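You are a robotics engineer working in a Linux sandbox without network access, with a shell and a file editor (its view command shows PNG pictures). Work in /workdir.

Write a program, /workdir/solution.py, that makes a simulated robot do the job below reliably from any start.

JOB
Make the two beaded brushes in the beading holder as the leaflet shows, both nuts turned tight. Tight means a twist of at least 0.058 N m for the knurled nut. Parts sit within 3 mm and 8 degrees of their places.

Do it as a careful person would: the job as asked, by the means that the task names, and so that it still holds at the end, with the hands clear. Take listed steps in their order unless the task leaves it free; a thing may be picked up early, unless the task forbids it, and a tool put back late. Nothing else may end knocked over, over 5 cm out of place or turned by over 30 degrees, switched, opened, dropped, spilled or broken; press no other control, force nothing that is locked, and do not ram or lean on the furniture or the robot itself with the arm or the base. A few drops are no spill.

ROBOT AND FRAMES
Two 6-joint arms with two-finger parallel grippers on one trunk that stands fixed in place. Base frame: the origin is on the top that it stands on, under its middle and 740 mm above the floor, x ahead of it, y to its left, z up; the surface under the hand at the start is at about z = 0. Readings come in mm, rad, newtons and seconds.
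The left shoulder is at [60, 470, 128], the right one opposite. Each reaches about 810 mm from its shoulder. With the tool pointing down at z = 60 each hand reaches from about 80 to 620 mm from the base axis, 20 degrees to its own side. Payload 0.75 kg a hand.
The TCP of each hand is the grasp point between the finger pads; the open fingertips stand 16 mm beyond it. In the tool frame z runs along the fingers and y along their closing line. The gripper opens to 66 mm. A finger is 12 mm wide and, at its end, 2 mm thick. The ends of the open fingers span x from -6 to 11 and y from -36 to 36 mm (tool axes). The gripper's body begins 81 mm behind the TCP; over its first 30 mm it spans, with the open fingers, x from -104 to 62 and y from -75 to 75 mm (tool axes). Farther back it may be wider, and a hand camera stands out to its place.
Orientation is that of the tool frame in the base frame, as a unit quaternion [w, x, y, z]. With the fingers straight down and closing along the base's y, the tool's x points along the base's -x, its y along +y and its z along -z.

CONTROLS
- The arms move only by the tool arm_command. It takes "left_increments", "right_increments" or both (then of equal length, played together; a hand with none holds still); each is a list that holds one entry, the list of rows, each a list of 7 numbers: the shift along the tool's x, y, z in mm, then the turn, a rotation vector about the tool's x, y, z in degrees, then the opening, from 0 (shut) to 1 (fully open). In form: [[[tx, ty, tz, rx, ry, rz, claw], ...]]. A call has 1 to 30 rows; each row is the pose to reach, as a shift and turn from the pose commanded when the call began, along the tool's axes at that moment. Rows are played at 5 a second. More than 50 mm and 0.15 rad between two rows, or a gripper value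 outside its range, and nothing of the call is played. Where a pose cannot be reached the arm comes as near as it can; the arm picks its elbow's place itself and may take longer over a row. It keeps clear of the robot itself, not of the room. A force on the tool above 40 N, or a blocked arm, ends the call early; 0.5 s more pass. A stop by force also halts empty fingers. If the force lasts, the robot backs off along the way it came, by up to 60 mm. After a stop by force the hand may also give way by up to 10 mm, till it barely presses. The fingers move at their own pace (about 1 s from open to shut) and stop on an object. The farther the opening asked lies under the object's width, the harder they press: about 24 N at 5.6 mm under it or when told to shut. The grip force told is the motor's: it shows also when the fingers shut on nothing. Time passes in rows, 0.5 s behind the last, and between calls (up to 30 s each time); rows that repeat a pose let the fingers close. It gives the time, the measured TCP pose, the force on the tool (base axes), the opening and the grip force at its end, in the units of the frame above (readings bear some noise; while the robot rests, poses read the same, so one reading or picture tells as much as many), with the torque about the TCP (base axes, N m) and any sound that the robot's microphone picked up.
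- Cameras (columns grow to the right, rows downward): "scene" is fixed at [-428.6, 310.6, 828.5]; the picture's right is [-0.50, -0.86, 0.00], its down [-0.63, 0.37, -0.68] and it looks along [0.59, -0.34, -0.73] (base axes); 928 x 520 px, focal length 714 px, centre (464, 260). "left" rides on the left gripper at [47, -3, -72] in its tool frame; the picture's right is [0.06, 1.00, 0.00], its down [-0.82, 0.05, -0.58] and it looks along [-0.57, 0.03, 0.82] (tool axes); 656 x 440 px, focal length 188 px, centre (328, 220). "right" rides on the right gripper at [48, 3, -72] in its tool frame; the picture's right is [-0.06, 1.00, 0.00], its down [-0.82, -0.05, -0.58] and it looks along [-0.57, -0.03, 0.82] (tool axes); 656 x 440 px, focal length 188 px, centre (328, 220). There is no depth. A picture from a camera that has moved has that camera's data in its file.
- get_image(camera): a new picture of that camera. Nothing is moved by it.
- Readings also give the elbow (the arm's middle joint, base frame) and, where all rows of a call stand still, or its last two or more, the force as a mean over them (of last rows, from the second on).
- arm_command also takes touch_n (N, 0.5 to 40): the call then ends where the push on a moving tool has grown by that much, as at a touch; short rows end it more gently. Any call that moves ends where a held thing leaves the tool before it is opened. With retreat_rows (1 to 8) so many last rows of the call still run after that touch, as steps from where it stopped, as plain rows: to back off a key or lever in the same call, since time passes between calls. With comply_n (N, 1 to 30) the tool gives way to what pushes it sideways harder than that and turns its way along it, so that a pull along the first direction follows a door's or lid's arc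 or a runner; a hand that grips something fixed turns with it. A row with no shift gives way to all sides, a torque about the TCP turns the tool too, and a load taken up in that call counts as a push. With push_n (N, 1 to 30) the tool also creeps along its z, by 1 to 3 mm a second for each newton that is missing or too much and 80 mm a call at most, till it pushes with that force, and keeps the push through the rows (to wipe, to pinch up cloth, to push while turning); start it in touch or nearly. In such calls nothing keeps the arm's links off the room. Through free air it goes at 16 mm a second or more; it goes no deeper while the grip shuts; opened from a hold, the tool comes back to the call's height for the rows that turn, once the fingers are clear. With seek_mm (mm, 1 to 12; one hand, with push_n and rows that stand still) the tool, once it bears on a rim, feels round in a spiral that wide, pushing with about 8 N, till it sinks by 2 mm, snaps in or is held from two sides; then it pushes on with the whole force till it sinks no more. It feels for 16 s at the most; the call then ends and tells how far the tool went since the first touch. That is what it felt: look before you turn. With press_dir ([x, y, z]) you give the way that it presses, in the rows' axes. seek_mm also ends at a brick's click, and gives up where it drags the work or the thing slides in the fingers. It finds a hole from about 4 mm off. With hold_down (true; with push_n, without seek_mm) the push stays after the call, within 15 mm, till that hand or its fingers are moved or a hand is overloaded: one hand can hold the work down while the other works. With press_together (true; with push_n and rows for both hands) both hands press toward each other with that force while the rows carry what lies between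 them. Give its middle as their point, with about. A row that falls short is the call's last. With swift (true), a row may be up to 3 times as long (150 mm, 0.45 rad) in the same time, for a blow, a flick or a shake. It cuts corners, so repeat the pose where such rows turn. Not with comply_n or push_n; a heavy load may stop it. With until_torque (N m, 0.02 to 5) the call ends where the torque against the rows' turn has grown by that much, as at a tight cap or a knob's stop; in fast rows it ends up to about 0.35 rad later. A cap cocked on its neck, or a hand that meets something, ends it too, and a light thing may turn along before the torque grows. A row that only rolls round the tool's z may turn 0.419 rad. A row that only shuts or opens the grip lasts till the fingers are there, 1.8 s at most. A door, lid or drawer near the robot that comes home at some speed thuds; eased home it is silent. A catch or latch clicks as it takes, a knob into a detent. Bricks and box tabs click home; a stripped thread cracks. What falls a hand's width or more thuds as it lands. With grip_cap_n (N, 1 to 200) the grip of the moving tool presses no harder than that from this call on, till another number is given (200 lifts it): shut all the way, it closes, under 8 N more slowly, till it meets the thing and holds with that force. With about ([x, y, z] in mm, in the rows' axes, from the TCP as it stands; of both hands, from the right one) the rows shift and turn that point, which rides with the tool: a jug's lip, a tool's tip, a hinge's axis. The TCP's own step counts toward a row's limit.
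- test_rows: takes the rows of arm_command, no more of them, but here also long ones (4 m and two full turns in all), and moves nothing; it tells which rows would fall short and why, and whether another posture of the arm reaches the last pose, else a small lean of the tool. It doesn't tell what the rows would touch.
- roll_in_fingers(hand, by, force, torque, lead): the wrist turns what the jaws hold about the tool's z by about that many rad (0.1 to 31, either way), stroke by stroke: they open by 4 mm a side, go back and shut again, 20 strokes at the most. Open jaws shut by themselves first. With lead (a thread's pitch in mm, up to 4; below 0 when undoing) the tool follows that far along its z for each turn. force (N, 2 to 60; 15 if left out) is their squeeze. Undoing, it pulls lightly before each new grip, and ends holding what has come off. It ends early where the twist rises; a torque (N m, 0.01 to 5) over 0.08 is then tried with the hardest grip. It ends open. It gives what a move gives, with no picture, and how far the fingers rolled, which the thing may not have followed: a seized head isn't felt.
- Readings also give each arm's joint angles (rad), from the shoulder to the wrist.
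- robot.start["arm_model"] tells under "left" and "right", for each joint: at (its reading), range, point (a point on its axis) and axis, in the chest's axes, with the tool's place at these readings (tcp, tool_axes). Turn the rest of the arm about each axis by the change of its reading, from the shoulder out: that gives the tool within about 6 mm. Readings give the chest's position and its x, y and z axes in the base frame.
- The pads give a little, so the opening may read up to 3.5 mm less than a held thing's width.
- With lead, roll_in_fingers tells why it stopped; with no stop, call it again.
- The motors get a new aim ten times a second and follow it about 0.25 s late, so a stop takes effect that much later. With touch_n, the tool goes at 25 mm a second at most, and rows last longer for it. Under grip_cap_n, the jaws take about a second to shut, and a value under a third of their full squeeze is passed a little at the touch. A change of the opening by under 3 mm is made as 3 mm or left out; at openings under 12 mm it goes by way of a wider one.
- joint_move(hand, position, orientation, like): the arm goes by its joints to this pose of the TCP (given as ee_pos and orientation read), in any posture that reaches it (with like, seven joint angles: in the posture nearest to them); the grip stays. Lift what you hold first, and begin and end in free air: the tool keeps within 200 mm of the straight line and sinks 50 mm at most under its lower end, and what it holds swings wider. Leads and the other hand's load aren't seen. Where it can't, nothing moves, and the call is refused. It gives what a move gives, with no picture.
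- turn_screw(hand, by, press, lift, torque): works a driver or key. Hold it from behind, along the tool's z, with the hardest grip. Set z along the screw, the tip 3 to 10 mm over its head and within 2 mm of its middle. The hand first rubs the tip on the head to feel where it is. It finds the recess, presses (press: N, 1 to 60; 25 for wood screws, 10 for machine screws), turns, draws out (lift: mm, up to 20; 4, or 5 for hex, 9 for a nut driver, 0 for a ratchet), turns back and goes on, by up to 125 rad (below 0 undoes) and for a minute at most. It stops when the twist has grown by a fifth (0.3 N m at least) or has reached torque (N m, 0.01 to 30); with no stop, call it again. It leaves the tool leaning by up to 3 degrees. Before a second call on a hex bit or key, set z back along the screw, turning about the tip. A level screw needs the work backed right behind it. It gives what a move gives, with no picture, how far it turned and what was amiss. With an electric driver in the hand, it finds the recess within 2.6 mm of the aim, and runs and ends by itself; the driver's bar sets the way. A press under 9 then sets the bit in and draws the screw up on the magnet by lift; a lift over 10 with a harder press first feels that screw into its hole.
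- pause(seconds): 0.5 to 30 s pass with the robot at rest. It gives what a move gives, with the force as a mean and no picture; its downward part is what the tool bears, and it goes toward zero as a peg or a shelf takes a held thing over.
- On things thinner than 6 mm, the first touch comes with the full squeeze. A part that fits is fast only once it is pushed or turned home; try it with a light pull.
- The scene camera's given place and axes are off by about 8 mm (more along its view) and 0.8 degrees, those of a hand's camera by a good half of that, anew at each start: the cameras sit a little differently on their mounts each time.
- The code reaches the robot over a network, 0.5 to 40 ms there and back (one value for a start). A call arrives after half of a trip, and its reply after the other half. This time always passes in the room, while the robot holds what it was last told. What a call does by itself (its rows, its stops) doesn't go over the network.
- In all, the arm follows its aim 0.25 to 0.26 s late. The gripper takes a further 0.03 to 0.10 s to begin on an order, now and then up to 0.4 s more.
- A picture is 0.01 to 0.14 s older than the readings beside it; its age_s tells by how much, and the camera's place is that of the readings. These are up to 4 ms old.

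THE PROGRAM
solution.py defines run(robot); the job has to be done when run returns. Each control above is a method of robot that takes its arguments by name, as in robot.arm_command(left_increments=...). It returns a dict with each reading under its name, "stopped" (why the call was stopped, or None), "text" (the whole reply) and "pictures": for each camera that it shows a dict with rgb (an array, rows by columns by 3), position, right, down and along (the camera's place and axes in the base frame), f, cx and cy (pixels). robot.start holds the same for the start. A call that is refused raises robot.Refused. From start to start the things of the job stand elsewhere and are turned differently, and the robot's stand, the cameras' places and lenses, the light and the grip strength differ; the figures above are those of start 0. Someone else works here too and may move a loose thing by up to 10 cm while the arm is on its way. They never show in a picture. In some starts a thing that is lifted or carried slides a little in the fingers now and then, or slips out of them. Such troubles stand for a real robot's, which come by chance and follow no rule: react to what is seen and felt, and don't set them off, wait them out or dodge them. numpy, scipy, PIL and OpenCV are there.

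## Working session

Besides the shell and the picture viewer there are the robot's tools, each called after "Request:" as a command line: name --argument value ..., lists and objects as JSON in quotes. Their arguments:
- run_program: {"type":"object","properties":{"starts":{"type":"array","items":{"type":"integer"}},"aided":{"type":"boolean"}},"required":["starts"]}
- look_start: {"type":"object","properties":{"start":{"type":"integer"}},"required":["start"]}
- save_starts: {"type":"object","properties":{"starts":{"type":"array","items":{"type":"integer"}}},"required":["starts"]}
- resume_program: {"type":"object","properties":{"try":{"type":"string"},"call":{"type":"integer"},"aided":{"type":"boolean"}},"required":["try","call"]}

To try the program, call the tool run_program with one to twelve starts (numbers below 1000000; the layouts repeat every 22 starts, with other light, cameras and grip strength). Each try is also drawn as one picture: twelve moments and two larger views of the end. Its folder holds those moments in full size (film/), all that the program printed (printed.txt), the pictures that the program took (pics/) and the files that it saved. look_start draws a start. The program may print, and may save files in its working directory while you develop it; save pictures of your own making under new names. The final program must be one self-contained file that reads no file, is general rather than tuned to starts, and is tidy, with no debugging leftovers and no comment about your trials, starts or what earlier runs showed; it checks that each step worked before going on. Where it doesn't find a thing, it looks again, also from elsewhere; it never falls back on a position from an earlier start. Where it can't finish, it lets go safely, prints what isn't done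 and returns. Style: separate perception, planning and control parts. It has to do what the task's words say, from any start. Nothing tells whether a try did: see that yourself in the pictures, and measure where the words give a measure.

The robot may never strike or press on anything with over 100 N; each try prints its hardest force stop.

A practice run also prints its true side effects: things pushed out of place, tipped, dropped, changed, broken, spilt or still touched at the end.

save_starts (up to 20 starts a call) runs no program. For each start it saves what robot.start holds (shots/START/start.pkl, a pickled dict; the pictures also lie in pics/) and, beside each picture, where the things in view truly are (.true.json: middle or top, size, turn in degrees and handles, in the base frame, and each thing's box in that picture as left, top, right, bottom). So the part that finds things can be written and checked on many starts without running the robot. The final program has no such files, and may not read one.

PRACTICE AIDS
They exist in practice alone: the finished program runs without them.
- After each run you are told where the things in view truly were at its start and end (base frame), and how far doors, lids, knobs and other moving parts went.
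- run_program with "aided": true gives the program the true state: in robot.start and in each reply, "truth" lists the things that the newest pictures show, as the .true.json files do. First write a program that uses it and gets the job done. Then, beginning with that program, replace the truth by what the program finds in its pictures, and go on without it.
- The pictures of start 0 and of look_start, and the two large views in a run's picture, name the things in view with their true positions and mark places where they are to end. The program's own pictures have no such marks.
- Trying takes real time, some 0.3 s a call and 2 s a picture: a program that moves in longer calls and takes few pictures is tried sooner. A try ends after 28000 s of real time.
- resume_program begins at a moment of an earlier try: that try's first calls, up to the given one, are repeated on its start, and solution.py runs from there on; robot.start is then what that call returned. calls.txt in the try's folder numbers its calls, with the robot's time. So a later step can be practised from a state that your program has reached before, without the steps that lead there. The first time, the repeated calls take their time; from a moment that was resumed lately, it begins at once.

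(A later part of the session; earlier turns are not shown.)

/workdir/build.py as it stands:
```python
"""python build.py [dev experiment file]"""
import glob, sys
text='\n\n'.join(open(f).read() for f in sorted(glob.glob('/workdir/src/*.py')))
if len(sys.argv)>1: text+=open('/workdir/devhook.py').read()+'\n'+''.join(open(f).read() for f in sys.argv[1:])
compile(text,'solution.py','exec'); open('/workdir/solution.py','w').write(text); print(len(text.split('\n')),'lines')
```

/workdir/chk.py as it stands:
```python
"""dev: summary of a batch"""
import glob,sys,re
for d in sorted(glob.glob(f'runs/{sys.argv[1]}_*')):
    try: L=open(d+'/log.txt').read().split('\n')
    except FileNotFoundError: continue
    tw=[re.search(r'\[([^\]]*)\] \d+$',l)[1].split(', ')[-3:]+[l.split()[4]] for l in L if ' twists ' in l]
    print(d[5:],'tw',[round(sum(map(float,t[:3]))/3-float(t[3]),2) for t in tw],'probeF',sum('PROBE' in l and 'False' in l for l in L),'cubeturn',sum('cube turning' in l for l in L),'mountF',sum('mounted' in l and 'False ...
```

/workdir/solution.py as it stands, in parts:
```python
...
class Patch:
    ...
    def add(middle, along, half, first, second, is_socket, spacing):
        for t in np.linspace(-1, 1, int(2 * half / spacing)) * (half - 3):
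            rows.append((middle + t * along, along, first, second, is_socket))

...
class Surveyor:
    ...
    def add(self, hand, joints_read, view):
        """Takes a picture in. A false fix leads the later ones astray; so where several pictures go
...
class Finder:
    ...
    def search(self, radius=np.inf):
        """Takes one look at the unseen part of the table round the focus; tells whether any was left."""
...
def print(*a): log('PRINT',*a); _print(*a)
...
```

Request:
run_program --starts '[154,155,156,157,158,159,160,161,162,163,164,165]'

```text
start 154: the program ran to its end; ended at 875 s after 533 calls; force stops 0; side effects: none; picture: runs/038_start154/film.png
truly, at the start (base frame, mm): pink blush brush middle [172.0, -247.0, 26.0], turned -90.0 degrees; pink round bead middle [213.0, -39.0, 9.0], turned -92.0 degrees; gold disc bead middle [253.0, 192.0, 5.0], turned 103.0 degrees; purple barrel bead middle [367.0, 172.0, 10.0], turned -59.0 degrees; brown contour brush middle [172.0, -323.0, 26.0], turned -90.0 degrees; teal cube bead middle [298.0, 176.0, 8.0], turned 51.0 degrees; yellow barrel bead middle [59.0, -75.0, 10.0], turned 78.0 degrees; silver disc bead middle [-12.0, 121.0, 5.0], turned 42.0 degrees; blue round bead middle [288.0, 313.0, 9.0], turned -13.0 degrees; knurled nut middle [318.0, -396.0, 9.0], turned 157.0 degrees; knurled nut middle [233.0, -132.0, 9.0], turned 160.0 degrees; leaflet middle [402.0, -133.0, 133.0], turned -77.0 degrees; green cube bead middle [194.0, 171.0, 16.0], turned -90.0 degrees; red round bead middle [136.0, 225.0, 17.0], turned -90.0 degrees
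truly, at the end (base frame, mm): pink blush brush middle [164.0, -8.0, 76.0], turned -90.0 degrees; pink round bead middle [164.0, -9.0, 81.0], turned -110.0 degrees; gold disc bead middle [164.0, -9.0, 95.0], turned 70.0 degrees; white cube bead middle [164.0, -9.0, 108.0], turned 89.0 degrees; purple barrel bead middle [164.0, -9.0, 126.0], turned -93.0 degrees; brown contour brush middle [164.0, -92.0, 76.0], turned -89.0 degrees; teal cube bead middle [164.0, -91.0, 80.0], turned 91.0 degrees; yellow barrel bead middle [164.0, -92.0, 98.0], turned 59.0 degrees; silver disc bead middle [164.0, -92.0, 113.0], turned 49.0 degrees; blue round bead middle [164.0, -92.0, 127.0], turned -84.0 degrees; knurled nut middle [164.0, -8.0, 144.0], turned 92.0 degrees; knurled nut middle [164.0, -92.0, 144.0], turned 7.0 degrees; red round bead middle [136.0, 225.0, 17.0], turned -90.0 degrees; green cube bead middle [194.0, 171.0, 16.0], turned -90.0 degrees; leaflet middle [402.0, -133.0, 133.0], turned -77.0 degrees
Both brushes are made.
calls 533 clock 875 real 788 rss 219 peak 227 MB

start 155: the program ran to its end; ended at 856 s after 526 calls; force stops 0; side effects: none; picture: runs/038_start155/film.png
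truly, at the start (base frame, mm): pink blush brush middle [172.0, -147.0, 26.0], turned -90.0 degrees; pink round bead middle [175.0, 233.0, 17.0], turned -97.0 degrees; gold disc bead middle [265.0, 196.0, 5.0], turned -107.0 degrees; white cube bead middle [269.0, -4.0, 8.0], turned -121.0 degrees; purple barrel bead middle [70.0, 77.0, 10.0], turned -168.0 degrees; brown contour brush middle [172.0, -223.0, 26.0], turned -90.0 degrees; teal cube bead middle [219.0, 532.0, 8.0], turned 111.0 degrees; yellow barrel bead middle [391.0, 358.0, 10.0], turned 19.0 degrees; silver disc bead middle [256.0, 333.0, 5.0], turned -38.0 degrees; blue round bead middle [174.0, 310.0, 17.0], turned -180.0 degrees; knurled nut middle [114.0, -296.0, 9.0], turned 174.0 degrees; knurled nut middle [233.0, -315.0, 9.0], turned 74.0 degrees; notebook middle [625.0, -520.0, 7.0], turned -95.0 degrees; red round bead middle [136.0, 325.0, 17.0], turned -90.0 degrees; green cube bead middle [194.0, 271.0, 16.0], turned -90.0 degrees
truly, at the end (base frame, mm): pink blush brush middle [165.0, 92.0, 76.0], turned 90.0 degrees; pink round bead middle [165.0, 92.0, 81.0], turned -112.0 degrees; gold disc bead middle [165.0, 92.0, 95.0], turned -137.0 degrees; white cube bead middle [165.0, 92.0, 108.0], turned -92.0 degrees; purple barrel bead middle [165.0, 92.0, 126.0], turned -156.0 degrees; brown contour brush middle [166.0, 8.0, 76.0], turned 90.0 degrees; teal cube bead middle [165.0, 8.0, 80.0], turned -2.0 degrees; yellow barrel bead middle [165.0, 8.0, 98.0], turned -45.0 degrees; silver disc bead middle [165.0, 8.0, 113.0], turned -84.0 degrees; blue round bead middle [165.0, 8.0, 127.0], turned 153.0 degrees; knurled nut middle [165.0, 92.0, 144.0], turned 32.0 degrees; knurled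 nut middle [166.0, 8.0, 144.0], turned -147.0 degrees; red round bead middle [136.0, 325.0, 17.0], turned -90.0 degrees; green cube bead middle [194.0, 271.0, 16.0], turned -90.0 degrees; notebook middle [625.0, -520.0, 7.0], turned -95.0 degrees; leaflet middle [459.0, 71.0, 133.0], turned -83.0 degrees
Both brushes are made.
calls 526 clock 856 real 782 rss 219 peak 229 MB

start 156: the program ran to its end; ended at 933 s after 609 calls; force stops 0; side effects: none; picture: runs/038_start156/film.png
truly, at the start (base frame, mm): pink blush brush middle [172.0, -147.0, 26.0], turned -90.0 degrees; pink round bead middle [207.0, 358.0, 17.0], turned -30.0 degrees; gold disc bead middle [258.0, 140.0, 5.0], turned 162.0 degrees; white cube bead middle [241.0, 90.0, 8.0], turned 65.0 degrees; purple barrel bead middle [335.0, 468.0, 10.0], turned 84.0 degrees; brown contour brush middle [172.0, -223.0, 26.0], turned -90.0 degrees; teal cube bead middle [271.0, 318.0, 8.0], turned 7.0 degrees; yellow barrel bead middle [-30.0, 279.0, 10.0], turned -23.0 degrees; silver disc bead middle [74.0, 148.0, 5.0], turned 92.0 degrees; blue round bead middle [94.0, 47.0, 9.0], turned 72.0 degrees; knurled nut middle [24.0, -269.0, 9.0], turned -133.0 degrees; knurled nut middle [32.0, -160.0, 9.0], turned 70.0 degrees; leaflet middle [468.0, 42.0, 133.0], turned -103.0 degrees; green cube bead middle [194.0, 271.0, 16.0], turned -90.0 degrees; red round bead middle [136.0, 325.0, 17.0], turned -90.0 degrees
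truly, at the end (base frame, mm): pink blush brush middle [165.0, 92.0, 76.0], turned 92.0 degrees; pink round bead middle [165.0, 92.0, 81.0], turned -39.0 degrees; gold disc bead middle [165.0, 92.0, 95.0], turned 139.0 degrees; white cube bead middle [165.0, 92.0, 108.0], turned 86.0 degrees; purple barrel bead middle [165.0, 92.0, 126.0], turned 9.0 degrees; brown contour brush middle [165.0, 7.0, 76.0], turned 92.0 degrees; teal cube bead middle [165.0, 7.0, 80.0], turned -1.0 degrees; yellow barrel bead middle [165.0, 7.0, 98.0], turned 17.0 degrees; silver disc bead middle [164.0, 7.0, 113.0], turned 98.0 degrees; blue round bead middle [165.0, 7.0, 127.0], turned 83.0 degrees; knurled nut middle [165.0, 92.0, 144.0], turned 125.0 degrees; knurled nut middle [165.0, 7.0, 144.0], turned -147.0 degrees; red round bead middle [136.0, 325.0, 17.0], turned -90.0 degrees; green cube bead middle [194.0, 271.0, 16.0], turned -90.0 degrees; notebook middle [625.0, -520.0, 7.0], turned -95.0 degrees
Both brushes are made.
calls 609 clock 932 real 830 rss 233 peak 233 MB

start 157: the program ran to its end; ended at 963 s after 614 calls; force stops 0; side effects: none; picture: runs/038_start157/film.png
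truly, at the start (base frame, mm): pink blush brush middle [172.0, -247.0, 26.0], turned -90.0 degrees; pink round bead middle [243.0, -12.0, 9.0], turned -48.0 degrees; gold disc bead middle [272.0, 61.0, 5.0], turned -136.0 degrees; white cube bead middle [4.0, 280.0, 8.0], turned 30.0 degrees; purple barrel bead middle [79.0, 334.0, 8.0], turned -43.0 degrees; brown contour brush middle [172.0, -323.0, 26.0], turned -90.0 degrees; teal cube bead middle [250.0, 121.0, 8.0], turned -90.0 degrees; yellow barrel bead middle [52.0, -72.0, 10.0], turned -165.0 degrees; silver disc bead middle [36.0, 331.0, 5.0], turned -29.0 degrees; blue round bead middle [345.0, 345.0, 9.0], turned -26.0 degrees; knurled nut middle [270.0, -82.0, 9.0], turned -70.0 degrees; knurled nut middle [27.0, -124.0, 9.0], turned 66.0 degrees; notebook middle [625.0, -620.0, 7.0], turned -95.0 degrees; red round bead middle [136.0, 225.0, 17.0], turned -90.0 degrees; green cube bead middle [194.0, 171.0, 16.0], turned -90.0 degrees; leaflet middle [451.0, -92.0, 133.0], turned -79.0 degrees
truly, at the end (base frame, mm): pink blush brush middle [164.0, -9.0, 76.0], turned 90.0 degrees; pink round bead middle [164.0, -9.0, 81.0], turned -33.0 degrees; gold disc bead middle [164.0, -9.0, 95.0], turned -156.0 degrees; white cube bead middle [164.0, -9.0, 108.0], turned 88.0 degrees; purple barrel bead middle [164.0, -9.0, 126.0], turned 135.0 degrees; brown contour brush middle [166.0, -91.0, 76.0], turned -90.0 degrees; teal cube bead middle [166.0, -91.0, 80.0], turned -90.0 degrees; silver disc bead middle [166.0, -92.0, 113.0], turned -142.0 degrees; blue round bead middle [166.0, -92.0, 127.0], turned -76.0 degrees; knurled nut middle [166.0, -91.0, 144.0], turned -177.0 degrees; knurled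 nut middle [164.0, -9.0, 144.0], turned -54.0 degrees; red round bead middle [136.0, 225.0, 17.0], turned -90.0 degrees; green cube bead middle [194.0, 171.0, 16.0], turned -90.0 degrees; leaflet middle [451.0, -92.0, 133.0], turned -79.0 degrees; notebook middle [625.0, -620.0, 7.0], turned -95.0 degrees
Both brushes are made.
calls 614 clock 963 real 881 rss 233 peak 233 MB

start 158: the program ran to its end; ended at 829 s after 517 calls; force stops 0; side effects: none; picture: runs/038_start158/film.png
truly, at the start (base frame, mm): pink blush brush middle [172.0, -247.0, 26.0], turned -90.0 degrees; pink round bead middle [283.0, 10.0, 9.0], turned -121.0 degrees; gold disc bead middle [91.0, 50.0, 5.0], turned 17.0 degrees; white cube bead middle [52.0, 95.0, 8.0], turned 8.0 degrees; purple barrel bead middle [183.0, 460.0, 10.0], turned -50.0 degrees; brown contour brush middle [172.0, -323.0, 26.0], turned -90.0 degrees; teal cube bead middle [77.0, 339.0, 8.0], turned 15.0 degrees; yellow barrel bead middle [357.0, 323.0, 10.0], turned -167.0 degrees; silver disc bead middle [89.0, -165.0, 5.0], turned -179.0 degrees; blue round bead middle [283.0, 228.0, 9.0], turned 132.0 degrees; knurled nut middle [38.0, -128.0, 9.0], turned -166.0 degrees; knurled nut middle [297.0, -231.0, 9.0], turned 19.0 degrees; notebook middle [625.0, -620.0, 7.0], turned -95.0 degrees; red round bead middle [136.0, 225.0, 17.0], turned -90.0 degrees; green cube bead middle [194.0, 171.0, 16.0], turned -90.0 degrees
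truly, at the end (base frame, mm): pink blush brush middle [166.0, -7.0, 76.0], turned 91.0 degrees; pink round bead middle [166.0, -7.0, 81.0], turned -137.0 degrees; gold disc bead middle [165.0, -8.0, 95.0], turned 20.0 degrees; white cube bead middle [165.0, -7.0, 108.0], turned 0.0 degrees; purple barrel bead middle [165.0, -7.0, 126.0], turned -51.0 degrees; brown contour brush middle [165.0, -91.0, 76.0], turned -92.0 degrees; teal cube bead middle [165.0, -91.0, 80.0], turned -178.0 degrees; yellow barrel bead middle [165.0, -91.0, 98.0], turned 163.0 degrees; silver disc bead middle [165.0, -91.0, 113.0], turned 165.0 degrees; blue round bead middle [165.0, -91.0, 127.0], turned 84.0 degrees; knurled nut middle [165.0, -91.0, 144.0], turned 9.0 degrees; knurled nut middle [166.0, -7.0, 144.0], turned -58.0 degrees; red round bead middle [136.0, 225.0, 17.0], turned -90.0 degrees; green cube bead middle [194.0, 171.0, 16.0], turned -90.0 degrees; notebook middle [625.0, -620.0, 7.0], turned -95.0 degrees
Trouble with the knurled nut: the knurled nut isn't where it was.
Both brushes are made.
calls 517 clock 829 real 750 rss 231 peak 231 MB

start 159: the program ran to its end; ended at 1155 s after 751 calls; force stops 0; side effects: none; picture: runs/038_start159/film.png
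truly, at the start (base frame, mm): pink blush brush middle [172.0, -247.0, 26.0], turned -90.0 degrees; pink round bead middle [-8.0, 266.0, 9.0], turned 164.0 degrees; gold disc bead middle [162.0, 100.0, 13.0], turned 118.0 degrees; white cube bead middle [240.0, 147.0, 8.0], turned 103.0 degrees; purple barrel bead middle [225.0, 386.0, 10.0], turned -53.0 degrees; brown contour brush middle [172.0, -323.0, 26.0], turned -90.0 degrees; teal cube bead middle [6.0, 195.0, 8.0], turned 165.0 degrees; yellow barrel bead middle [232.0, -137.0, 10.0], turned -133.0 degrees; silver disc bead middle [37.0, 326.0, 5.0], turned -135.0 degrees; blue round bead middle [287.0, 125.0, 9.0], turned 100.0 degrees; knurled nut middle [267.0, -64.0, 9.0], turned -83.0 degrees; knurled nut middle [50.0, -111.0, 9.0], turned 56.0 degrees; leaflet middle [422.0, -174.0, 133.0], turned -96.0 degrees; green cube bead middle [194.0, 171.0, 16.0], turned -90.0 degrees; red round bead middle [136.0, 225.0, 17.0], turned -90.0 degrees
truly, at the end (base frame, mm): pink blush brush middle [165.0, -8.0, 76.0], turned 93.0 degrees; pink round bead middle [165.0, -8.0, 81.0], turned -166.0 degrees; gold disc bead middle [165.0, -8.0, 95.0], turned 117.0 degrees; white cube bead middle [165.0, -8.0, 108.0], turned -92.0 degrees; purple barrel bead middle [165.0, -8.0, 126.0], turned -106.0 degrees; brown contour brush middle [164.0, -93.0, 76.0], turned 90.0 degrees; teal cube bead middle [164.0, -92.0, 80.0], turned -88.0 degrees; silver disc bead middle [165.0, -93.0, 113.0], turned 11.0 degrees; blue round bead middle [165.0, -93.0, 127.0], turned 77.0 degrees; knurled nut middle [165.0, -8.0, 144.0], turned 57.0 degrees; knurled nut middle [164.0, -93.0, 144.0], turned -54.0 degrees; leaflet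 middle [422.0, -174.0, 133.0], turned -96.0 degrees; red round bead middle [136.0, 225.0, 17.0], turned -90.0 degrees; green cube bead middle [194.0, 171.0, 16.0], turned -90.0 degrees; notebook middle [625.0, -620.0, 7.0], turned -95.0 degrees
The brown contour brush seems to have slid in the fingers.
Trouble with the knurled nut: the knurled nut doesn't go in as it is held.
Both brushes are made.
calls 751 clock 1155 real 1059 rss 234 peak 234 MB

start 160: the program ran to its end; ended at 992 s after 655 calls; force stops 0; side effects: none; picture: runs/038_start160/film.png
truly, at the start (base frame, mm): pink blush brush middle [172.0, -247.0, 26.0], turned -90.0 degrees; pink round bead middle [156.0, 269.0, 17.0], turned -125.0 degrees; gold disc bead middle [256.0, 318.0, 5.0], turned -45.0 degrees; white cube bead middle [29.0, 266.0, 8.0], turned 153.0 degrees; purple barrel bead middle [152.0, 328.0, 18.0], turned 62.0 degrees; brown contour brush middle [172.0, -323.0, 26.0], turned -90.0 degrees; teal cube bead middle [280.0, 147.0, 8.0], turned 118.0 degrees; yellow barrel bead middle [243.0, 24.0, 10.0], turned 90.0 degrees; silver disc bead middle [55.0, 127.0, 5.0], turned -42.0 degrees; blue round bead middle [20.0, 327.0, 9.0], turned 111.0 degrees; knurled nut middle [339.0, -374.0, 9.0], turned 94.0 degrees; knurled nut middle [243.0, -75.0, 9.0], turned 33.0 degrees; notebook middle [625.0, -620.0, 7.0], turned -95.0 degrees; green cube bead middle [194.0, 171.0, 16.0], turned -90.0 degrees; red round bead middle [136.0, 225.0, 17.0], turned -90.0 degrees; magnifying glass middle [665.0, 500.0, 9.0], turned -70.0 degrees
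truly, at the end (base frame, mm): pink blush brush middle [165.0, -8.0, 76.0], turned 89.0 degrees; pink round bead middle [165.0, -8.0, 81.0], turned -145.0 degrees; gold disc bead middle [165.0, -8.0, 95.0], turned -68.0 degrees; white cube bead middle [165.0, -8.0, 108.0], turned 178.0 degrees; purple barrel bead middle [165.0, -8.0, 126.0], turned 42.0 degrees; brown contour brush middle [164.0, -92.0, 76.0], turned -90.0 degrees; silver disc bead middle [164.0, -92.0, 113.0], turned -57.0 degrees; blue round bead middle [164.0, -92.0, 127.0], turned -90.0 degrees; knurled nut middle [165.0, -8.0, 144.0], turned -89.0 degrees; knurled nut middle [164.0, -92.0, 144.0], turned -92.0 degrees; red round bead middle [136.0, 225.0, 17.0], turned -90.0 degrees; green cube bead middle [194.0, 171.0, 16.0], turned -90.0 degrees; notebook middle [625.0, -620.0, 7.0], turned -95.0 degrees
Both brushes are made.
calls 655 clock 992 real 922 rss 219 peak 228 MB

start 161: the program ran to its end; ended at 1055 s after 676 calls; force stops 0; side effects: none; picture: runs/038_start161/film.png
truly, at the start (base frame, mm): pink blush brush middle [172.0, -247.0, 26.0], turned -90.0 degrees; pink round bead middle [242.0, 39.0, 9.0], turned -38.0 degrees; gold disc bead middle [252.0, 205.0, 5.0], turned -177.0 degrees; white cube bead middle [327.0, 204.0, 8.0], turned 122.0 degrees; purple barrel bead middle [302.0, 357.0, 10.0], turned 157.0 degrees; brown contour brush middle [172.0, -323.0, 26.0], turned -90.0 degrees; teal cube bead middle [331.0, 154.0, 8.0], turned -145.0 degrees; yellow barrel bead middle [260.0, -38.0, 10.0], turned -44.0 degrees; silver disc bead middle [103.0, 94.0, 10.0], turned 73.0 degrees; blue round bead middle [246.0, 97.0, 9.0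], turned 121.0 degrees; leaflet middle [450.0, -111.0, 133.0], turned -70.0 degrees; green cube bead middle [194.0, 171.0, 16.0], turned -90.0 degrees; red round bead middle [136.0, 225.0, 17.0], turned -90.0 degrees
truly, at the end (base frame, mm): pink blush brush middle [165.0, -8.0, 76.0], turned 90.0 degrees; pink round bead middle [164.0, -8.0, 81.0], turned -67.0 degrees; gold disc bead middle [164.0, -9.0, 95.0], turned 149.0 degrees; white cube bead middle [165.0, -9.0, 108.0], turned 86.0 degrees; purple barrel bead middle [165.0, -9.0, 126.0], turned 85.0 degrees; brown contour brush middle [165.0, -92.0, 76.0], turned -89.0 degrees; teal cube bead middle [165.0, -92.0, 80.0], turned -179.0 degrees; yellow barrel bead middle [165.0, -92.0, 98.0], turned -44.0 degrees; silver disc bead middle [165.0, -92.0, 113.0], turned 44.0 degrees; blue round bead middle [165.0, -92.0, 127.0], turned 89.0 degrees; knurled nut middle [165.0, -92.0, 144.0], turned -136.0 degrees; knurled nut middle [165.0, -8.0, 144.0], turned 175.0 degrees; red round bead middle [136.0, 225.0, 17.0], turned -90.0 degrees; green cube bead middle [194.0, 171.0, 16.0], turned -90.0 degrees; leaflet middle [450.0, -111.0, 133.0], turned -70.0 degrees; notebook middle [625.0, -620.0, 7.0], turned -95.0 degrees
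Trouble with the teal cube bead: the way down isn't free.
Trouble with the silver disc bead: the way down isn't free.
Trouble with the silver disc bead: the silver disc bead isn't where it was.
Both brushes are made.
calls 676 clock 1056 real 939 rss 232 peak 323 MB

start 162: the program ran to its end; ended at 910 s after 596 calls; force stops 0; side effects: none; picture: runs/038_start162/film.png
truly, at the start (base frame, mm): pink blush brush middle [172.0, -247.0, 26.0], turned -90.0 degrees; pink round bead middle [41.0, 100.0, 9.0], turned -83.0 degrees; gold disc bead middle [55.0, 310.0, 5.0], turned 70.0 degrees; white cube bead middle [258.0, 166.0, 8.0], turned -152.0 degrees; purple barrel bead middle [301.0, 32.0, 10.0], turned -79.0 degrees; brown contour brush middle [172.0, -323.0, 26.0], turned -90.0 degrees; teal cube bead middle [91.0, 25.0, 8.0], turned -138.0 degrees; yellow barrel bead middle [90.0, -127.0, 10.0], turned -104.0 degrees; silver disc bead middle [253.0, -39.0, 5.0], turned 56.0 degrees; blue round bead middle [297.0, 390.0, 9.0], turned -33.0 degrees; knurled nut middle [370.0, -459.0, 9.0], turned -95.0 degrees; knurled nut middle [237.0, -412.0, 9.0], turned -94.0 degrees; leaflet middle [452.0, -147.0, 133.0], turned -95.0 degrees; green cube bead middle [194.0, 171.0, 16.0], turned -90.0 degrees; red round bead middle [136.0, 225.0, 17.0], turned -90.0 degrees; magnifying glass middle [665.0, 500.0, 9.0], turned -70.0 degrees
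truly, at the end (base frame, mm): pink blush brush middle [165.0, -8.0, 76.0], turned 92.0 degrees; pink round bead middle [165.0, -8.0, 81.0], turned -69.0 degrees; gold disc bead middle [165.0, -8.0, 95.0], turned 68.0 degrees; white cube bead middle [165.0, -8.0, 108.0], turned 177.0 degrees; purple barrel bead middle [165.0, -8.0, 126.0], turned -101.0 degrees; brown contour brush middle [165.0, -91.0, 76.0], turned -87.0 degrees; teal cube bead middle [165.0, -91.0, 80.0], turned -91.0 degrees; silver disc bead middle [165.0, -91.0, 113.0], turned 55.0 degrees; blue round bead middle [165.0, -91.0, 127.0], turned -136.0 degrees; knurled nut middle [165.0, -91.0, 144.0], turned -125.0 degrees; knurled nut middle [165.0, -8.0, 144.0], turned 53.0 degrees; red round bead middle [136.0, 225.0, 17.0], turned -90.0 degrees; green cube bead middle [194.0, 171.0, 16.0], turned -90.0 degrees; leaflet middle [452.0, -147.0, 133.0], turned -95.0 degrees; notebook middle [625.0, -620.0, 7.0], turned -95.0 degrees
Both brushes are made.
calls 596 clock 910 real 824 rss 219 peak 228 MB

start 163: the program ran to its end; ended at 836 s after 527 calls; force stops 0; side effects: none; picture: runs/038_start163/film.png
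truly, at the start (base frame, mm): pink blush brush middle [172.0, -247.0, 26.0], turned -90.0 degrees; pink round bead middle [255.0, -55.0, 9.0], turned -168.0 degrees; gold disc bead middle [321.0, 228.0, 5.0], turned -117.0 degrees; white cube bead middle [305.0, 169.0, 8.0], turned 85.0 degrees; purple barrel bead middle [353.0, 109.0, 10.0], turned -103.0 degrees; brown contour brush middle [172.0, -323.0, 26.0], turned -90.0 degrees; teal cube bead middle [232.0, 16.0, 8.0], turned 73.0 degrees; yellow barrel bead middle [-10.0, 92.0, 10.0], turned -1.0 degrees; silver disc bead middle [243.0, -101.0, 5.0], turned 172.0 degrees; blue round bead middle [354.0, 299.0, 9.0], turned 28.0 degrees; knurled nut middle [2.0, -201.0, 9.0], turned 137.0 degrees; knurled nut middle [183.0, -439.0, 9.0], turned -62.0 degrees; leaflet middle [436.0, -133.0, 133.0], turned -87.0 degrees; green cube bead middle [194.0, 171.0, 16.0], turned -90.0 degrees; red round bead middle [136.0, 225.0, 17.0], turned -90.0 degrees
truly, at the end (base frame, mm): pink blush brush middle [165.0, -8.0, 76.0], turned 90.0 degrees; pink round bead middle [165.0, -8.0, 81.0], turned -153.0 degrees; gold disc bead middle [165.0, -7.0, 95.0], turned -149.0 degrees; white cube bead middle [165.0, -8.0, 108.0], turned 89.0 degrees; purple barrel bead middle [165.0, -8.0, 126.0], turned -135.0 degrees; brown contour brush middle [165.0, -91.0, 76.0], turned -91.0 degrees; teal cube bead middle [165.0, -92.0, 80.0], turned 94.0 degrees; silver disc bead middle [165.0, -92.0, 113.0], turned 176.0 degrees; blue round bead middle [165.0, -91.0, 127.0], turned -34.0 degrees; knurled nut middle [165.0, -91.0, 144.0], turned -153.0 degrees; knurled nut middle [165.0, -8.0, 144.0], turned 88.0 degrees;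 red round bead middle [136.0, 225.0, 17.0], turned -90.0 degrees; green cube bead middle [194.0, 171.0, 16.0], turned -90.0 degrees; leaflet middle [436.0, -133.0, 133.0], turned -87.0 degrees; notebook middle [625.0, -620.0, 7.0], turned -95.0 degrees
Both brushes are made.
calls 527 clock 836 real 769 rss 217 peak 227 MB

start 164: the program ran to its end; ended at 949 s after 602 calls; force stops 0; side effects: none; picture: runs/038_start164/film.png
truly, at the start (base frame, mm): pink blush brush middle [172.0, -247.0, 26.0], turned -90.0 degrees; pink round bead middle [325.0, 356.0, 9.0], turned 38.0 degrees; gold disc bead middle [280.0, 286.0, 5.0], turned -176.0 degrees; white cube bead middle [293.0, -65.0, 8.0], turned -74.0 degrees; purple barrel bead middle [-28.0, 135.0, 10.0], turned 82.0 degrees; brown contour brush middle [172.0, -323.0, 26.0], turned -90.0 degrees; teal cube bead middle [281.0, 170.0, 8.0], turned 168.0 degrees; yellow barrel bead middle [202.0, -182.0, 10.0], turned -80.0 degrees; silver disc bead middle [79.0, -5.0, 5.0], turned -153.0 degrees; blue round bead middle [209.0, 425.0, 9.0], turned -111.0 degrees; knurled nut middle [-13.0, -321.0, 9.0], turned -126.0 degrees; knurled nut middle [282.0, -184.0, 9.0], turned 154.0 degrees; leaflet middle [439.0, -135.0, 133.0], turned -90.0 degrees; green cube bead middle [194.0, 171.0, 16.0], turned -90.0 degrees; red round bead middle [136.0, 225.0, 17.0], turned -90.0 degrees
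truly, at the end (base frame, mm): pink blush brush middle [166.0, -7.0, 76.0], turned 89.0 degrees; pink round bead middle [165.0, -7.0, 81.0], turned -22.0 degrees; gold disc bead middle [165.0, -7.0, 95.0], turned 150.0 degrees; white cube bead middle [165.0, -7.0, 108.0], turned -92.0 degrees; purple barrel bead middle [165.0, -7.0, 126.0], turned 112.0 degrees; brown contour brush middle [164.0, -93.0, 76.0], turned -90.0 degrees; teal cube bead middle [165.0, -92.0, 80.0], turned 179.0 degrees; yellow barrel bead middle [164.0, -93.0, 98.0], turned -70.0 degrees; silver disc bead middle [165.0, -93.0, 113.0], turned 176.0 degrees; blue round bead middle [165.0, -92.0, 127.0], turned -53.0 degrees; knurled nut middle [164.0, -93.0, 144.0], turned -95.0 degrees; knurled nut middle [166.0, -7.0, 144.0], turned -86.0 degrees; green cube bead middle [194.0, 171.0, 16.0], turned -90.0 degrees; leaflet middle [439.0, -135.0, 133.0], turned -90.0 degrees; notebook middle [625.0, -620.0, 7.0], turned -95.0 degrees
Trouble with the knurled nut: the knurled nut isn't where it was.
Trouble with the silver disc bead: the way down isn't free.
Trouble with the silver disc bead: out of reach.
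Trouble with the silver disc bead: the way down isn't free.
Both brushes are made.
calls 602 clock 949 real 854 rss 219 peak 227 MB

start 165: the program ran to its end; ended at 1052 s after 683 calls; force stops 0; side effects: none; picture: runs/038_start165/film.png
truly, at the start (base frame, mm): pink blush brush middle [172.0, -247.0, 26.0], turned -90.0 degrees; pink round bead middle [57.0, 276.0, 9.0], turned -106.0 degrees; gold disc bead middle [80.0, 92.0, 5.0], turned -140.0 degrees; white cube bead middle [378.0, 207.0, 8.0], turned 65.0 degrees; purple barrel bead middle [312.0, -70.0, 10.0], turned 27.0 degrees; brown contour brush middle [172.0, -323.0, 26.0], turned -90.0 degrees; teal cube bead middle [335.0, 62.0, 8.0], turned 2.0 degrees; yellow barrel bead middle [289.0, 41.0, 10.0], turned 178.0 degrees; silver disc bead middle [397.0, 311.0, 5.0], turned 102.0 degrees; blue round bead middle [99.0, 2.0, 9.0], turned 97.0 degrees; knurled nut middle [37.0, -70.0, 9.0], turned -6.0 degrees; knurled nut middle [-38.0, -348.0, 9.0], turned 2.0 degrees; leaflet middle [462.0, -50.0, 133.0], turned -92.0 degrees; green cube bead middle [194.0, 171.0, 16.0], turned -90.0 degrees; red round bead middle [136.0, 225.0, 17.0], turned -90.0 degrees
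truly, at the end (base frame, mm): pink blush brush middle [164.0, -8.0, 76.0], turned 91.0 degrees; pink round bead middle [164.0, -8.0, 81.0], turned -111.0 degrees; gold disc bead middle [164.0, -8.0, 95.0], turned -138.0 degrees; white cube bead middle [165.0, -8.0, 108.0], turned -1.0 degrees; purple barrel bead middle [165.0, -8.0, 126.0], turned 41.0 degrees; brown contour brush middle [165.0, -92.0, 76.0], turned -88.0 degrees; teal cube bead middle [165.0, -92.0, 80.0], turned -4.0 degrees; silver disc bead middle [165.0, -92.0, 113.0], turned 47.0 degrees; blue round bead middle [165.0, -92.0, 127.0], turned 85.0 degrees; knurled nut middle [165.0, -92.0, 144.0], turned -159.0 degrees; knurled nut middle [164.0, -8.0, 144.0], turned 80.0 degrees; red round bead middle [136.0, 225.0, 17.0], turned -90.0 degrees; green cube bead middle [194.0, 171.0, 16.0], turned -90.0 degrees; notebook middle [625.0, -620.0, 7.0], turned -95.0 degrees
Trouble with the blue round bead: the way down isn't free.
Trouble with the knurled nut: the way down isn't free.
Trouble with the knurled nut: the way down isn't free.
Both brushes are made.
calls 683 clock 1052 real 959 rss 234 peak 233 MB
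```

```bash
cd /workdir && cp -r src old/src_ctx9c && python chk.py 038 && python build.py && python - <<'E'
import ast,re,collections
src=open('solution.py').read(); tree=ast.parse(src)
words=collections.Counter(re.findall(r'[A-Za-z_]\w*',src))
names=set()
for n in ast.walk(tree):
    if isinstance(n,(ast.FunctionDef,ast.ClassDef)): names.add(n.name)
    if isinstance(n,ast.Name) and isinstance(n.ctx,ast.Store): names.add(n.id)
    if isinstance(n,ast.Attribute) and isinstance(n.ctx,ast.Store): names.add(n.attr)
    if isinstance(n,ast.alias): names.add(n.asname or n.name)
print('once:',[n for n in names if words[n]<2])
for f in ast.walk(tree):
    if isinstance(f,ast.FunctionDef):
        loads={n.id for n in ast.walk(f) if isinstance(n,ast.Name) and isinstance(n.ctx,ast.Load)}
        st={n.id for n in ast.walk(f) if isinstance(n,ast.Name) and isinstance(n.ctx,ast.Store)}|{a.arg for a in f.args.args}
        u=st-loads-{'_','self','cls'}
        if u: print(f.name,u)
L=src.split('\n'); print(len(L),[(k,sum(len(l)>k for l in L)) for k in(110,120,125,130,140)])
for i,l in enumerate(L):
    if len(l)>120: print(i+1,len(l),l.strip()[:60])
print([l for l in L if re.search(r'\b(open\(|pickle|truth|debug|TODO|trial run|start \d)',l)])
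E
cat src/20_kinematics.py
```

```text
038_start154 tw [0.13, 0.14, 0.11, 0.17] probeF 0 cubeturn 0 mountF 2 []
038_start155 tw [0.15, 0.15, 0.13, 0.21] probeF 0 cubeturn 0 mountF 2 []
038_start156 tw [0.11, 0.22, 0.17, 0.12, 0.14, 0.13] probeF 0 cubeturn 0 mountF 2 []
038_start157 tw [0.11, 0.15, 0.12, 0.11, 0.13] probeF 0 cubeturn 1 mountF 2 []
038_start158 tw [0.13, 0.18, 0.17, 0.2] probeF 0 cubeturn 0 mountF 2 []
038_start159 tw [0.12, 0.11, 0.11, 0.13, 0.12, 0.15] probeF 0 cubeturn 3 mountF 0 []
038_start160 tw [0.11, 0.11, 0.11, 0.11, 0.11, 0.12] probeF 0 cubeturn 2 mountF 2 []
038_start161 tw [0.14, 0.11, 0.14, 0.16, 0.13, 0.13, 0.12] probeF 0 cubeturn 2 mountF 2 []
038_start162 tw [0.12, 0.15, 0.14, 0.17, 0.11, 0.12] probeF 1 cubeturn 0 mountF 2 []
038_start163 tw [0.16, 0.15, 0.11, 0.13] probeF 0 cubeturn 0 mountF 2 []
038_start164 tw [0.12, 0.14, 0.12, 0.15] probeF 0 cubeturn 0 mountF 2 []
038_start165 tw [0.13, 0.1, 0.13, 0.12, 0.14] probeF 0 cubeturn 2 mountF 2 []
3041 lines
once: []
leaning_turns {'shape'}
3041 [(110, 96), (120, 34), (125, 19), (130, 6), (140, 0)]
228 123 return np.vstack([np.c_[r * squash * np.cos(angles), r * np.
312 126 "left": ("pink blush brush", "pink round bead", "gold disc b
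313 131 "right": ("brown contour brush", "teal cube bead", "yellow b
492 130 level = np.where(sound.any(axis=-1), np.sum(excess * sound, 
536 126 areas = {name: colours.are(name) for name in ("table", *TINT
675 127 Patch(np.vstack([rim(solid, -margin, top_of(solid)) for soli
689 131 return np.mean([support(image, carry(poses, patch.points)).m
720 123 return find_on_table(replace(scene, pose=fix.pose) if fix el
726 127 return max([0.0] + [top_of(solid) for solid in WOODWORK if n
964 121 closed = cv2.morphologyEx(light, cv2.MORPH_CLOSE, cv2.getStr
970 122 weights = np.clip(depth / (smooth[peak] + 1e-6) - 0.35, 0, 0
1226 122 moved, stayed = (contrast(colours, sample(after.colour, view
1233 127 covers = [carry(self.seat(upper), 1.12 * self.shown(upper).s
1324 133 floor = next((z for z in map(top_of, WOODWORK) if floor_unde
1335 126 if surround.sum() > 0.4 * len(surround) and in_work_area(sta
1388 121 alike = [each.view for each in seen if each.tint == sighting
1408 121 return match if match.is_likely and match.score > 0.25 and t
1444 127 solids += [cylinder("stack", (0, SOCKET_Y[side], HOLDER_TOP)
1446 124 solids.append(cylinder(side, (0, SOCKET_Y[side], HOLDER_TOP)
1543 122 Solid("arm", tool @ shift(0, 0, -110), (40, 40, 128)), Solid
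1610 124 poses = [shift(*(UP * lift + inward * pull + np.cross(UP, in
1733 126 return shift(along, 0, FINGERTIP[Z] - np.clip(past_middle, 1
1763 121 tilts, rolls, along = grid((0, 5, -5, 10, -10, 17, -17, 25, 
1840 121 best = cheapest([best, Transfer(hand, inverse(takes[k, i]) @
1889 126 tools = (tool_down(spot, *SIGHT_TURNS.T)[:, None] @ shift(*-
1893 122 screens = [solid for solid in self.layout.screens() if solid
1913 131 grasps = replace(grasps, costs=grasps.costs + SHUNNED * (len
1952 139 yield self.transfer(thing, grasps, table_target(shape, np.co
1991 131 extra, transfer = RELAY, self.transfer(thing, exact_grasps(s
1997 125 return direct if direct and direct.cost < RELAY + EASY else 
2606 127 turns = np.abs(np.nan_to_num(arm.chain.mirror * arm.chain.so
2654 123 offset, across = self.layout.stack(self.target.side).offset(
2728 129 self.target = self.bench.planner.refuge(arm.name, self.kind,
2968 128 if self.move(thing, transfer, (side, level)) and self.is_sea
['    """What lies between an arm\'s readings and the truth: each joint\'s zero and its flex under the arm\'s']
# ======================================================================================================
# KINEMATICS
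# ======================================================================================================

JOINTS = [0, 1, 3, 4, 5, 6]
TOOL_ALONG_ARM = turn(Y, np.pi / 2)


class Chain:
    """An arm with a waist, a shoulder, an elbow and a wrist whose three axes meet."""

    def __init__(self, model, chest_height):
        points = np.array(model["point"])
        self.base = shift(*points[1] + chest_height * UP)
        upper = points[3] - points[1]
        self.upper = length(upper)
        self.fore = length(points[5] - points[3])
        self.hand = length(model["tcp"] - points[5])
        self.mirror = np.sign(model["axis"][0][Z])
        outward = np.cross(model["axis"][1], UP)
        self.crank = np.arctan2(upper @ outward, upper[Z]) - model["at"][1]
        self.limits = np.array(model["range"])[JOINTS].T

    @property
    def shoulder(self):
        return place(self.base)

    def frames(self, joints):
        """The elbow's place, the wrist's place and the tool's pose."""
        waist, shoulder, elbow, roll, bend, spin = np.moveaxis(joints, -1, 0)
        plane = self.base @ turn(Z, self.mirror * waist)
        at_elbow = plane @ turn(Y, shoulder + self.crank) @ shift(z=self.upper)
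        at_wrist = at_elbow @ turn(Y, elbow - self.crank - np.pi / 2) @ shift(self.fore)
        hand = at_wrist @ turn(X, self.mirror * roll) @ turn(Y, bend) @ turn(X, self.mirror * spin)
        return place(at_elbow), place(at_wrist), hand @ shift(self.hand) @ TOOL_ALONG_ARM

    def tool(self, joints):
        return self.frames(joints)[2]

    def solve(self, tool):
        """The joint angles for a pose of the tool, with the elbow up; NaN where it is out of reach."""
        tool = inverse(self.base) @ tool
        wrist = place(tool) - self.hand * axis_of(tool, Z)
        span, rise = length(wrist), np.arctan2(wrist[..., Z], length(wrist[..., :2]))
        with np.errstate(invalid="ignore"):
            at_shoulder = np.arccos((self.upper ** 2 + span ** 2 - self.fore ** 2) / (2 * self.upper * span))
            at_wrist = np.arccos((self.fore ** 2 + span ** 2 - self.upper ** 2) / (2 * self.fore * span))
        shoulder, dip = np.pi / 2 - rise - at_shoulder - self.crank, at_wrist - rise
        hand = turn(Y, -dip) @ turn(Z, -heading(wrist)) @ tool @ TOOL_ALONG_ARM.T
        return np.stack([
            self.mirror * heading(wrist), shoulder, dip - shoulder + np.pi / 2,
            self.mirror * np.arctan2(hand[..., 1, 0], -hand[..., 2, 0]),
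            np.arccos(np.clip(hand[..., 0, 0], -1, 1)),
            self.mirror * np.arctan2(hand[..., 0, 1], hand[..., 0, 2])], axis=-1)

    def ease(self, joints):
        """How far a posture lies from the joints' ends, a stretched elbow and a straight wrist."""
        low = np.maximum(self.limits[0] + 0.09, (-2.6, -1.0, 0.6, -2.0, 0.3, -np.inf))
        high = np.minimum(self.limits[1] - 0.09, (2.6, 1.2, 2.8, 2.0, np.inf, np.inf))
        return np.nan_to_num(np.minimum(joints - low, high - joints).min(axis=-1), nan=-1.0)

    def weight(self, joints):
        """The torque (N m) that the arm's own weight puts on each joint."""
        step = 1e-4
        elbow, wrist, tool = self.frames(joints[..., None, :] + np.vstack([np.zeros(6), step * np.eye(6)]))
        hand = place(tool @ shift(5, 0, -110))
        energy = 9.81e-3 * (0.72 * elbow[..., Z] + 0.65 * wrist[..., Z] + 0.6 * hand[..., Z])
        return (energy[..., :1] - energy[..., 1:]) / step


class Calibration:
    """What lies between an arm's readings and the truth: each joint's zero and its flex under the arm's
    weight, the seat of the hand's camera, and the stand of the arm's foot."""
    ZEROS, FLEX, SEAT, STAND = slice(0, 6), slice(6, 12), slice(12, 18), slice(18, 24)
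    SPREAD = np.r_[[2 * DEG] * 6, 1e-6, 5e-4, 1e-3, 4e-3, 4e-3, 1e-6,
                   [5.0] * 3, [0.5 * DEG] * 3, 3.5, 3.5, 2.0, 0.45 * DEG, 0.45 * DEG, 1e-6]

    def __init__(self, nominal, given_seat):
        self.nominal, self.given_seat = nominal, given_seat
        self.chain = copy(nominal)
        self.values = np.zeros(len(self.SPREAD))

    def adopt(self, values):
        self.values = values
        self.chain.base = self.nominal.base @ nudge(values[self.STAND])

    def error(self, joints, values=None):
        """True joint angles less those read."""
        values = self.values if values is None else values
        return values[..., self.ZEROS] + values[..., self.FLEX] * self.nominal.weight(joints)

    def as_read(self, joints):
        return joints - self.error(joints - self.error(joints))

    def seat(self, values=None):
        """The camera's pose in the tool frame."""
        return self.given_seat @ nudge((self.values if values is None else values)[..., self.SEAT])

    def camera(self, joints_read, values=None):
        values = self.values if values is None else values
        stand = self.nominal.base @ nudge(values[..., self.STAND]) @ inverse(self.nominal.base)
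        return stand @ self.nominal.tool(joints_read + self.error(joints_read, values)) @ self.seat(values)
```

```bash
cd /workdir && wc -l solution.py src/*.py && cat src/68_job.py
```

```text
  3040 solution.py
   167 src/00_head.py
   159 src/10_facts.py
   102 src/20_kinematics.py
   192 src/30_vision.py
   260 src/32_station.py
   289 src/34_parts.py
    69 src/35_stack.py
   156 src/36_stock.py
    81 src/38_layout.py
   187 src/40_paths.py
   159 src/42_grasps.py
   200 src/44_planner.py
   219 src/50_control.py
   107 src/60_bench.py
   120 src/62_finder.py
   243 src/64_handling.py
   164 src/66_nut.py
   132 src/68_job.py
  6046 total
# ======================================================================================================
# JOB: the leaflet's steps
# ======================================================================================================

class Job:
    ATTEMPTS = 30

    def __init__(self, robot):
        self.bench, self.finder = Bench(robot), None
        self.to_do, self.faults = list(STEPS), []

    @property
    def layout(self):
        return self.bench.layout

    def run(self):
        self.prepare()
        self.build()

    def prepare(self):
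        self.finder = Finder(self.bench, self.bench.survey())
        self.clear_round_holder()

    def build(self):
        while self.to_do:
            self.do_step(*self.to_do[0])
            self.to_do.pop(0)
        self.faults += [f"the {side} brush doesn't stand in the holder with its nut on"
                        for side in RECIPE if not self.finder.is_mounted(side, NUT_LEVEL)]

    def clear_round_holder(self):
        """Moves the parts to a roomier place that the rods would hem in."""
        planner, steps = self.bench.planner, {RECIPE[side][level]: (side, level) for side, level in STEPS if level}
        tries_left = dict.fromkeys(steps, 8)

        def is_due(thing):
            return thing and tries_left.get(thing.kind) and planner.is_hemmed_in(thing)

        while True:
            while self.finder.search(radius=140):
                pass
            seen = next(filter(is_due, self.layout.stock.things), None)
            if seen is None:
                return
            thing = self.finder.inspect(seen)
            if is_due(thing):
                self.move(thing, planner.relay(thing, *steps[thing.kind], self.finder.coverage.shown), None)
            tries_left[seen.kind] -= 1

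    def do_step(self, side, level):
        self.bring_to_seat(side, level)
        if level == NUT_LEVEL:
            self.fasten(side)

    def bring_to_seat(self, side, level):
        kind, self.bench.planner.shunned = RECIPE[side][level], []
        for _ in range(self.ATTEMPTS):
            thing = self.finder.locate(kind)
            transfer = self.bench.planner.next_move(thing, side, level, self.finder.coverage.shown)
            if self.move(thing, transfer, (side, level)) and self.is_seated(side, level, self.bench.arms[transfer.hand].look()):
                return
        raise Trouble(f"the {kind.name} can't be brought to its place")

    def move(self, thing, transfer, step):
        """Carries out a transfer; tells whether the thing may have got to its seat."""
        if transfer is None:
            thing.inspected = False
            return False
        handling, side = Handling(self.bench, self.finder, thing, transfer), transfer.target.side
        try:
            handling.take()
            if side:
                handling.mount(*step)
            else:
                handling.set_down()
            return side is not None
        except Trouble as trouble:
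            print(f"Trouble with the {thing.kind.name}: {trouble}.")
            has_left, spot = handling.was_taken and not handling.is_holding, place(handling.arm.tool)
            if has_left or isinstance(trouble, Lost):
                self.finder.miss(spot)
            else:
                self.bench.planner.shunned.append(transfer.take)
            handling.back_off()
            return has_left and side is not None and length((spot - place(self.layout.seat(*step)))[:2]) < 40

    def is_seated(self, side, level, view=None):
        """Looks whether a part is at its seat, and takes note of that."""
        self.layout.levels[side] = level + 1
        if self.finder.is_mounted(side, level, view):
            return True
        self.layout.levels[side] = max(level, 1)
        self.finder.miss(place(self.layout.seat(side, level)))
        return False

    def fasten(self, side):
        """Tightens a nut that sits on its rod, with the cube under it square."""
        for attempt in range(4):
            screwing = Screwing(self.bench, self.finder, side)
            try:
                screwing.tighten()
                if attempt == 3 or not Squaring(screwing).run():
                    self.faults.append(f"the {side} brush or its cube may not be square with the holder")
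                return
            except Trouble as trouble:
                print(f"Trouble with the {side} nut: {trouble}.")
                if not self.is_seated(side, NUT_LEVEL):
                    self.bring_to_seat(side, NUT_LEVEL)
        raise Trouble(f"the {side} nut can't be tightened")

    def withdraw(self):
        """Takes the hands clear of the work."""
        for arm in sorted(self.bench.arms.values(), key=self.bench.is_parked) if self.layout else ():
            try:
                self.bench.park(arm)
            except Interrupted:
                with suppress(Interrupted):
                    self.bench.rise(arm)

    def report(self):
        left = [f"{RECIPE[side][level].name} ({side})" for side, level in self.to_do] + self.faults
        return "Not done: " + "; ".join(left) + "." if left else "Both brushes are made."


def run(robot):
    job = Job(robot)
    try:
        job.run()
    except Trouble as trouble:
        print(f"Giving up: {trouble}.")
    job.withdraw()
    print(job.report())
```

```bash
cd /workdir && awk 'length > 120 {print FILENAME": "FNR": "length}' src/*.py | head -50; ls; ls runs | tail -20; df -h . | tail -1; free -m
```

```text
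src/10_facts.py: 59: 123
src/10_facts.py: 143: 126
src/10_facts.py: 144: 131
src/30_vision.py: 58: 130
src/30_vision.py: 102: 126
src/32_station.py: 47: 127
src/32_station.py: 61: 131
src/32_station.py: 92: 123
src/32_station.py: 98: 127
src/34_parts.py: 74: 121
src/34_parts.py: 80: 122
src/35_stack.py: 45: 122
src/35_stack.py: 52: 127
src/36_stock.py: 72: 133
src/36_stock.py: 83: 126
src/36_stock.py: 136: 121
src/36_stock.py: 156: 121
src/38_layout.py: 34: 127
src/38_layout.py: 36: 124
src/40_paths.py: 50: 122
src/40_paths.py: 117: 124
src/42_grasps.py: 51: 126
src/42_grasps.py: 81: 121
src/42_grasps.py: 158: 121
src/44_planner.py: 46: 126
src/44_planner.py: 50: 122
src/44_planner.py: 70: 131
src/44_planner.py: 109: 139
src/44_planner.py: 148: 131
src/44_planner.py: 154: 125
src/64_handling.py: 109: 127
src/64_handling.py: 157: 123
src/64_handling.py: 231: 129
src/68_job.py: 60: 128
along.pkl
build.py
calib.pkl
chk.py
devhook.py
dv.py
e1.py
e2.py
e3.py
e4.py
e5.py
e6.py
e7.py
e8.py
e9.py
ed.py
fx.pkl
kin.pkl
load.py
old
p1.py
p2.py
p3.py
p4.py
p5.py
p6.py
p7.py
p8.py
p9.py
pics
plot.py
runs
sheet.py
shots
solution.py
src
start0
t1.py
t10.py
t11.py
t12.py
t13.py
t14.py
t15.py
t16.py
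t17.py
t18.py
t19.py
t2.py
t20.py
t21.py
t22.py
t23.py
t24.py
t25.py
t26.py
t27.py
t28.py
t29.py
t3.py
t30.py
t31.py
t32.py
t33.py
t34.py
t35.py
t36.py
t37.py
t38.py
t39.py
t4.py
t40.py
t41.py
t42.py
t43.py
t44.py
t45.py
t5.py
t50.py
t51.py
t52.py
t53.py
t54.py
t55.py
t56.py
t57.py
t58.py
t59.py
t6.py
t60.py
t61.py
t62.py
t63.py
t64.py
t65.py
t66.py
t67.py
t68.py
t69.py
t7.py
t70.py
t71.py
t72.py
t73.py
t74.py
t75.py
t8.py
t9.py
v
x_res.py
x_self.py
x_skew.py
036_start147
036_start148
036_start149
036_start150
036_start151
036_start152
036_start153
037_start152
038_start154
038_start155
038_start156
038_start157
038_start158
038_start159
038_start160
038_start161
038_start162
038_start163
038_start164
038_start165
/dev/vda        252G  3.1G   79G   4% /
               total        used        free      shared  buff/cache   available
Mem:            3984         338        3668          13         204        3646
Swap:              0           0           0
```

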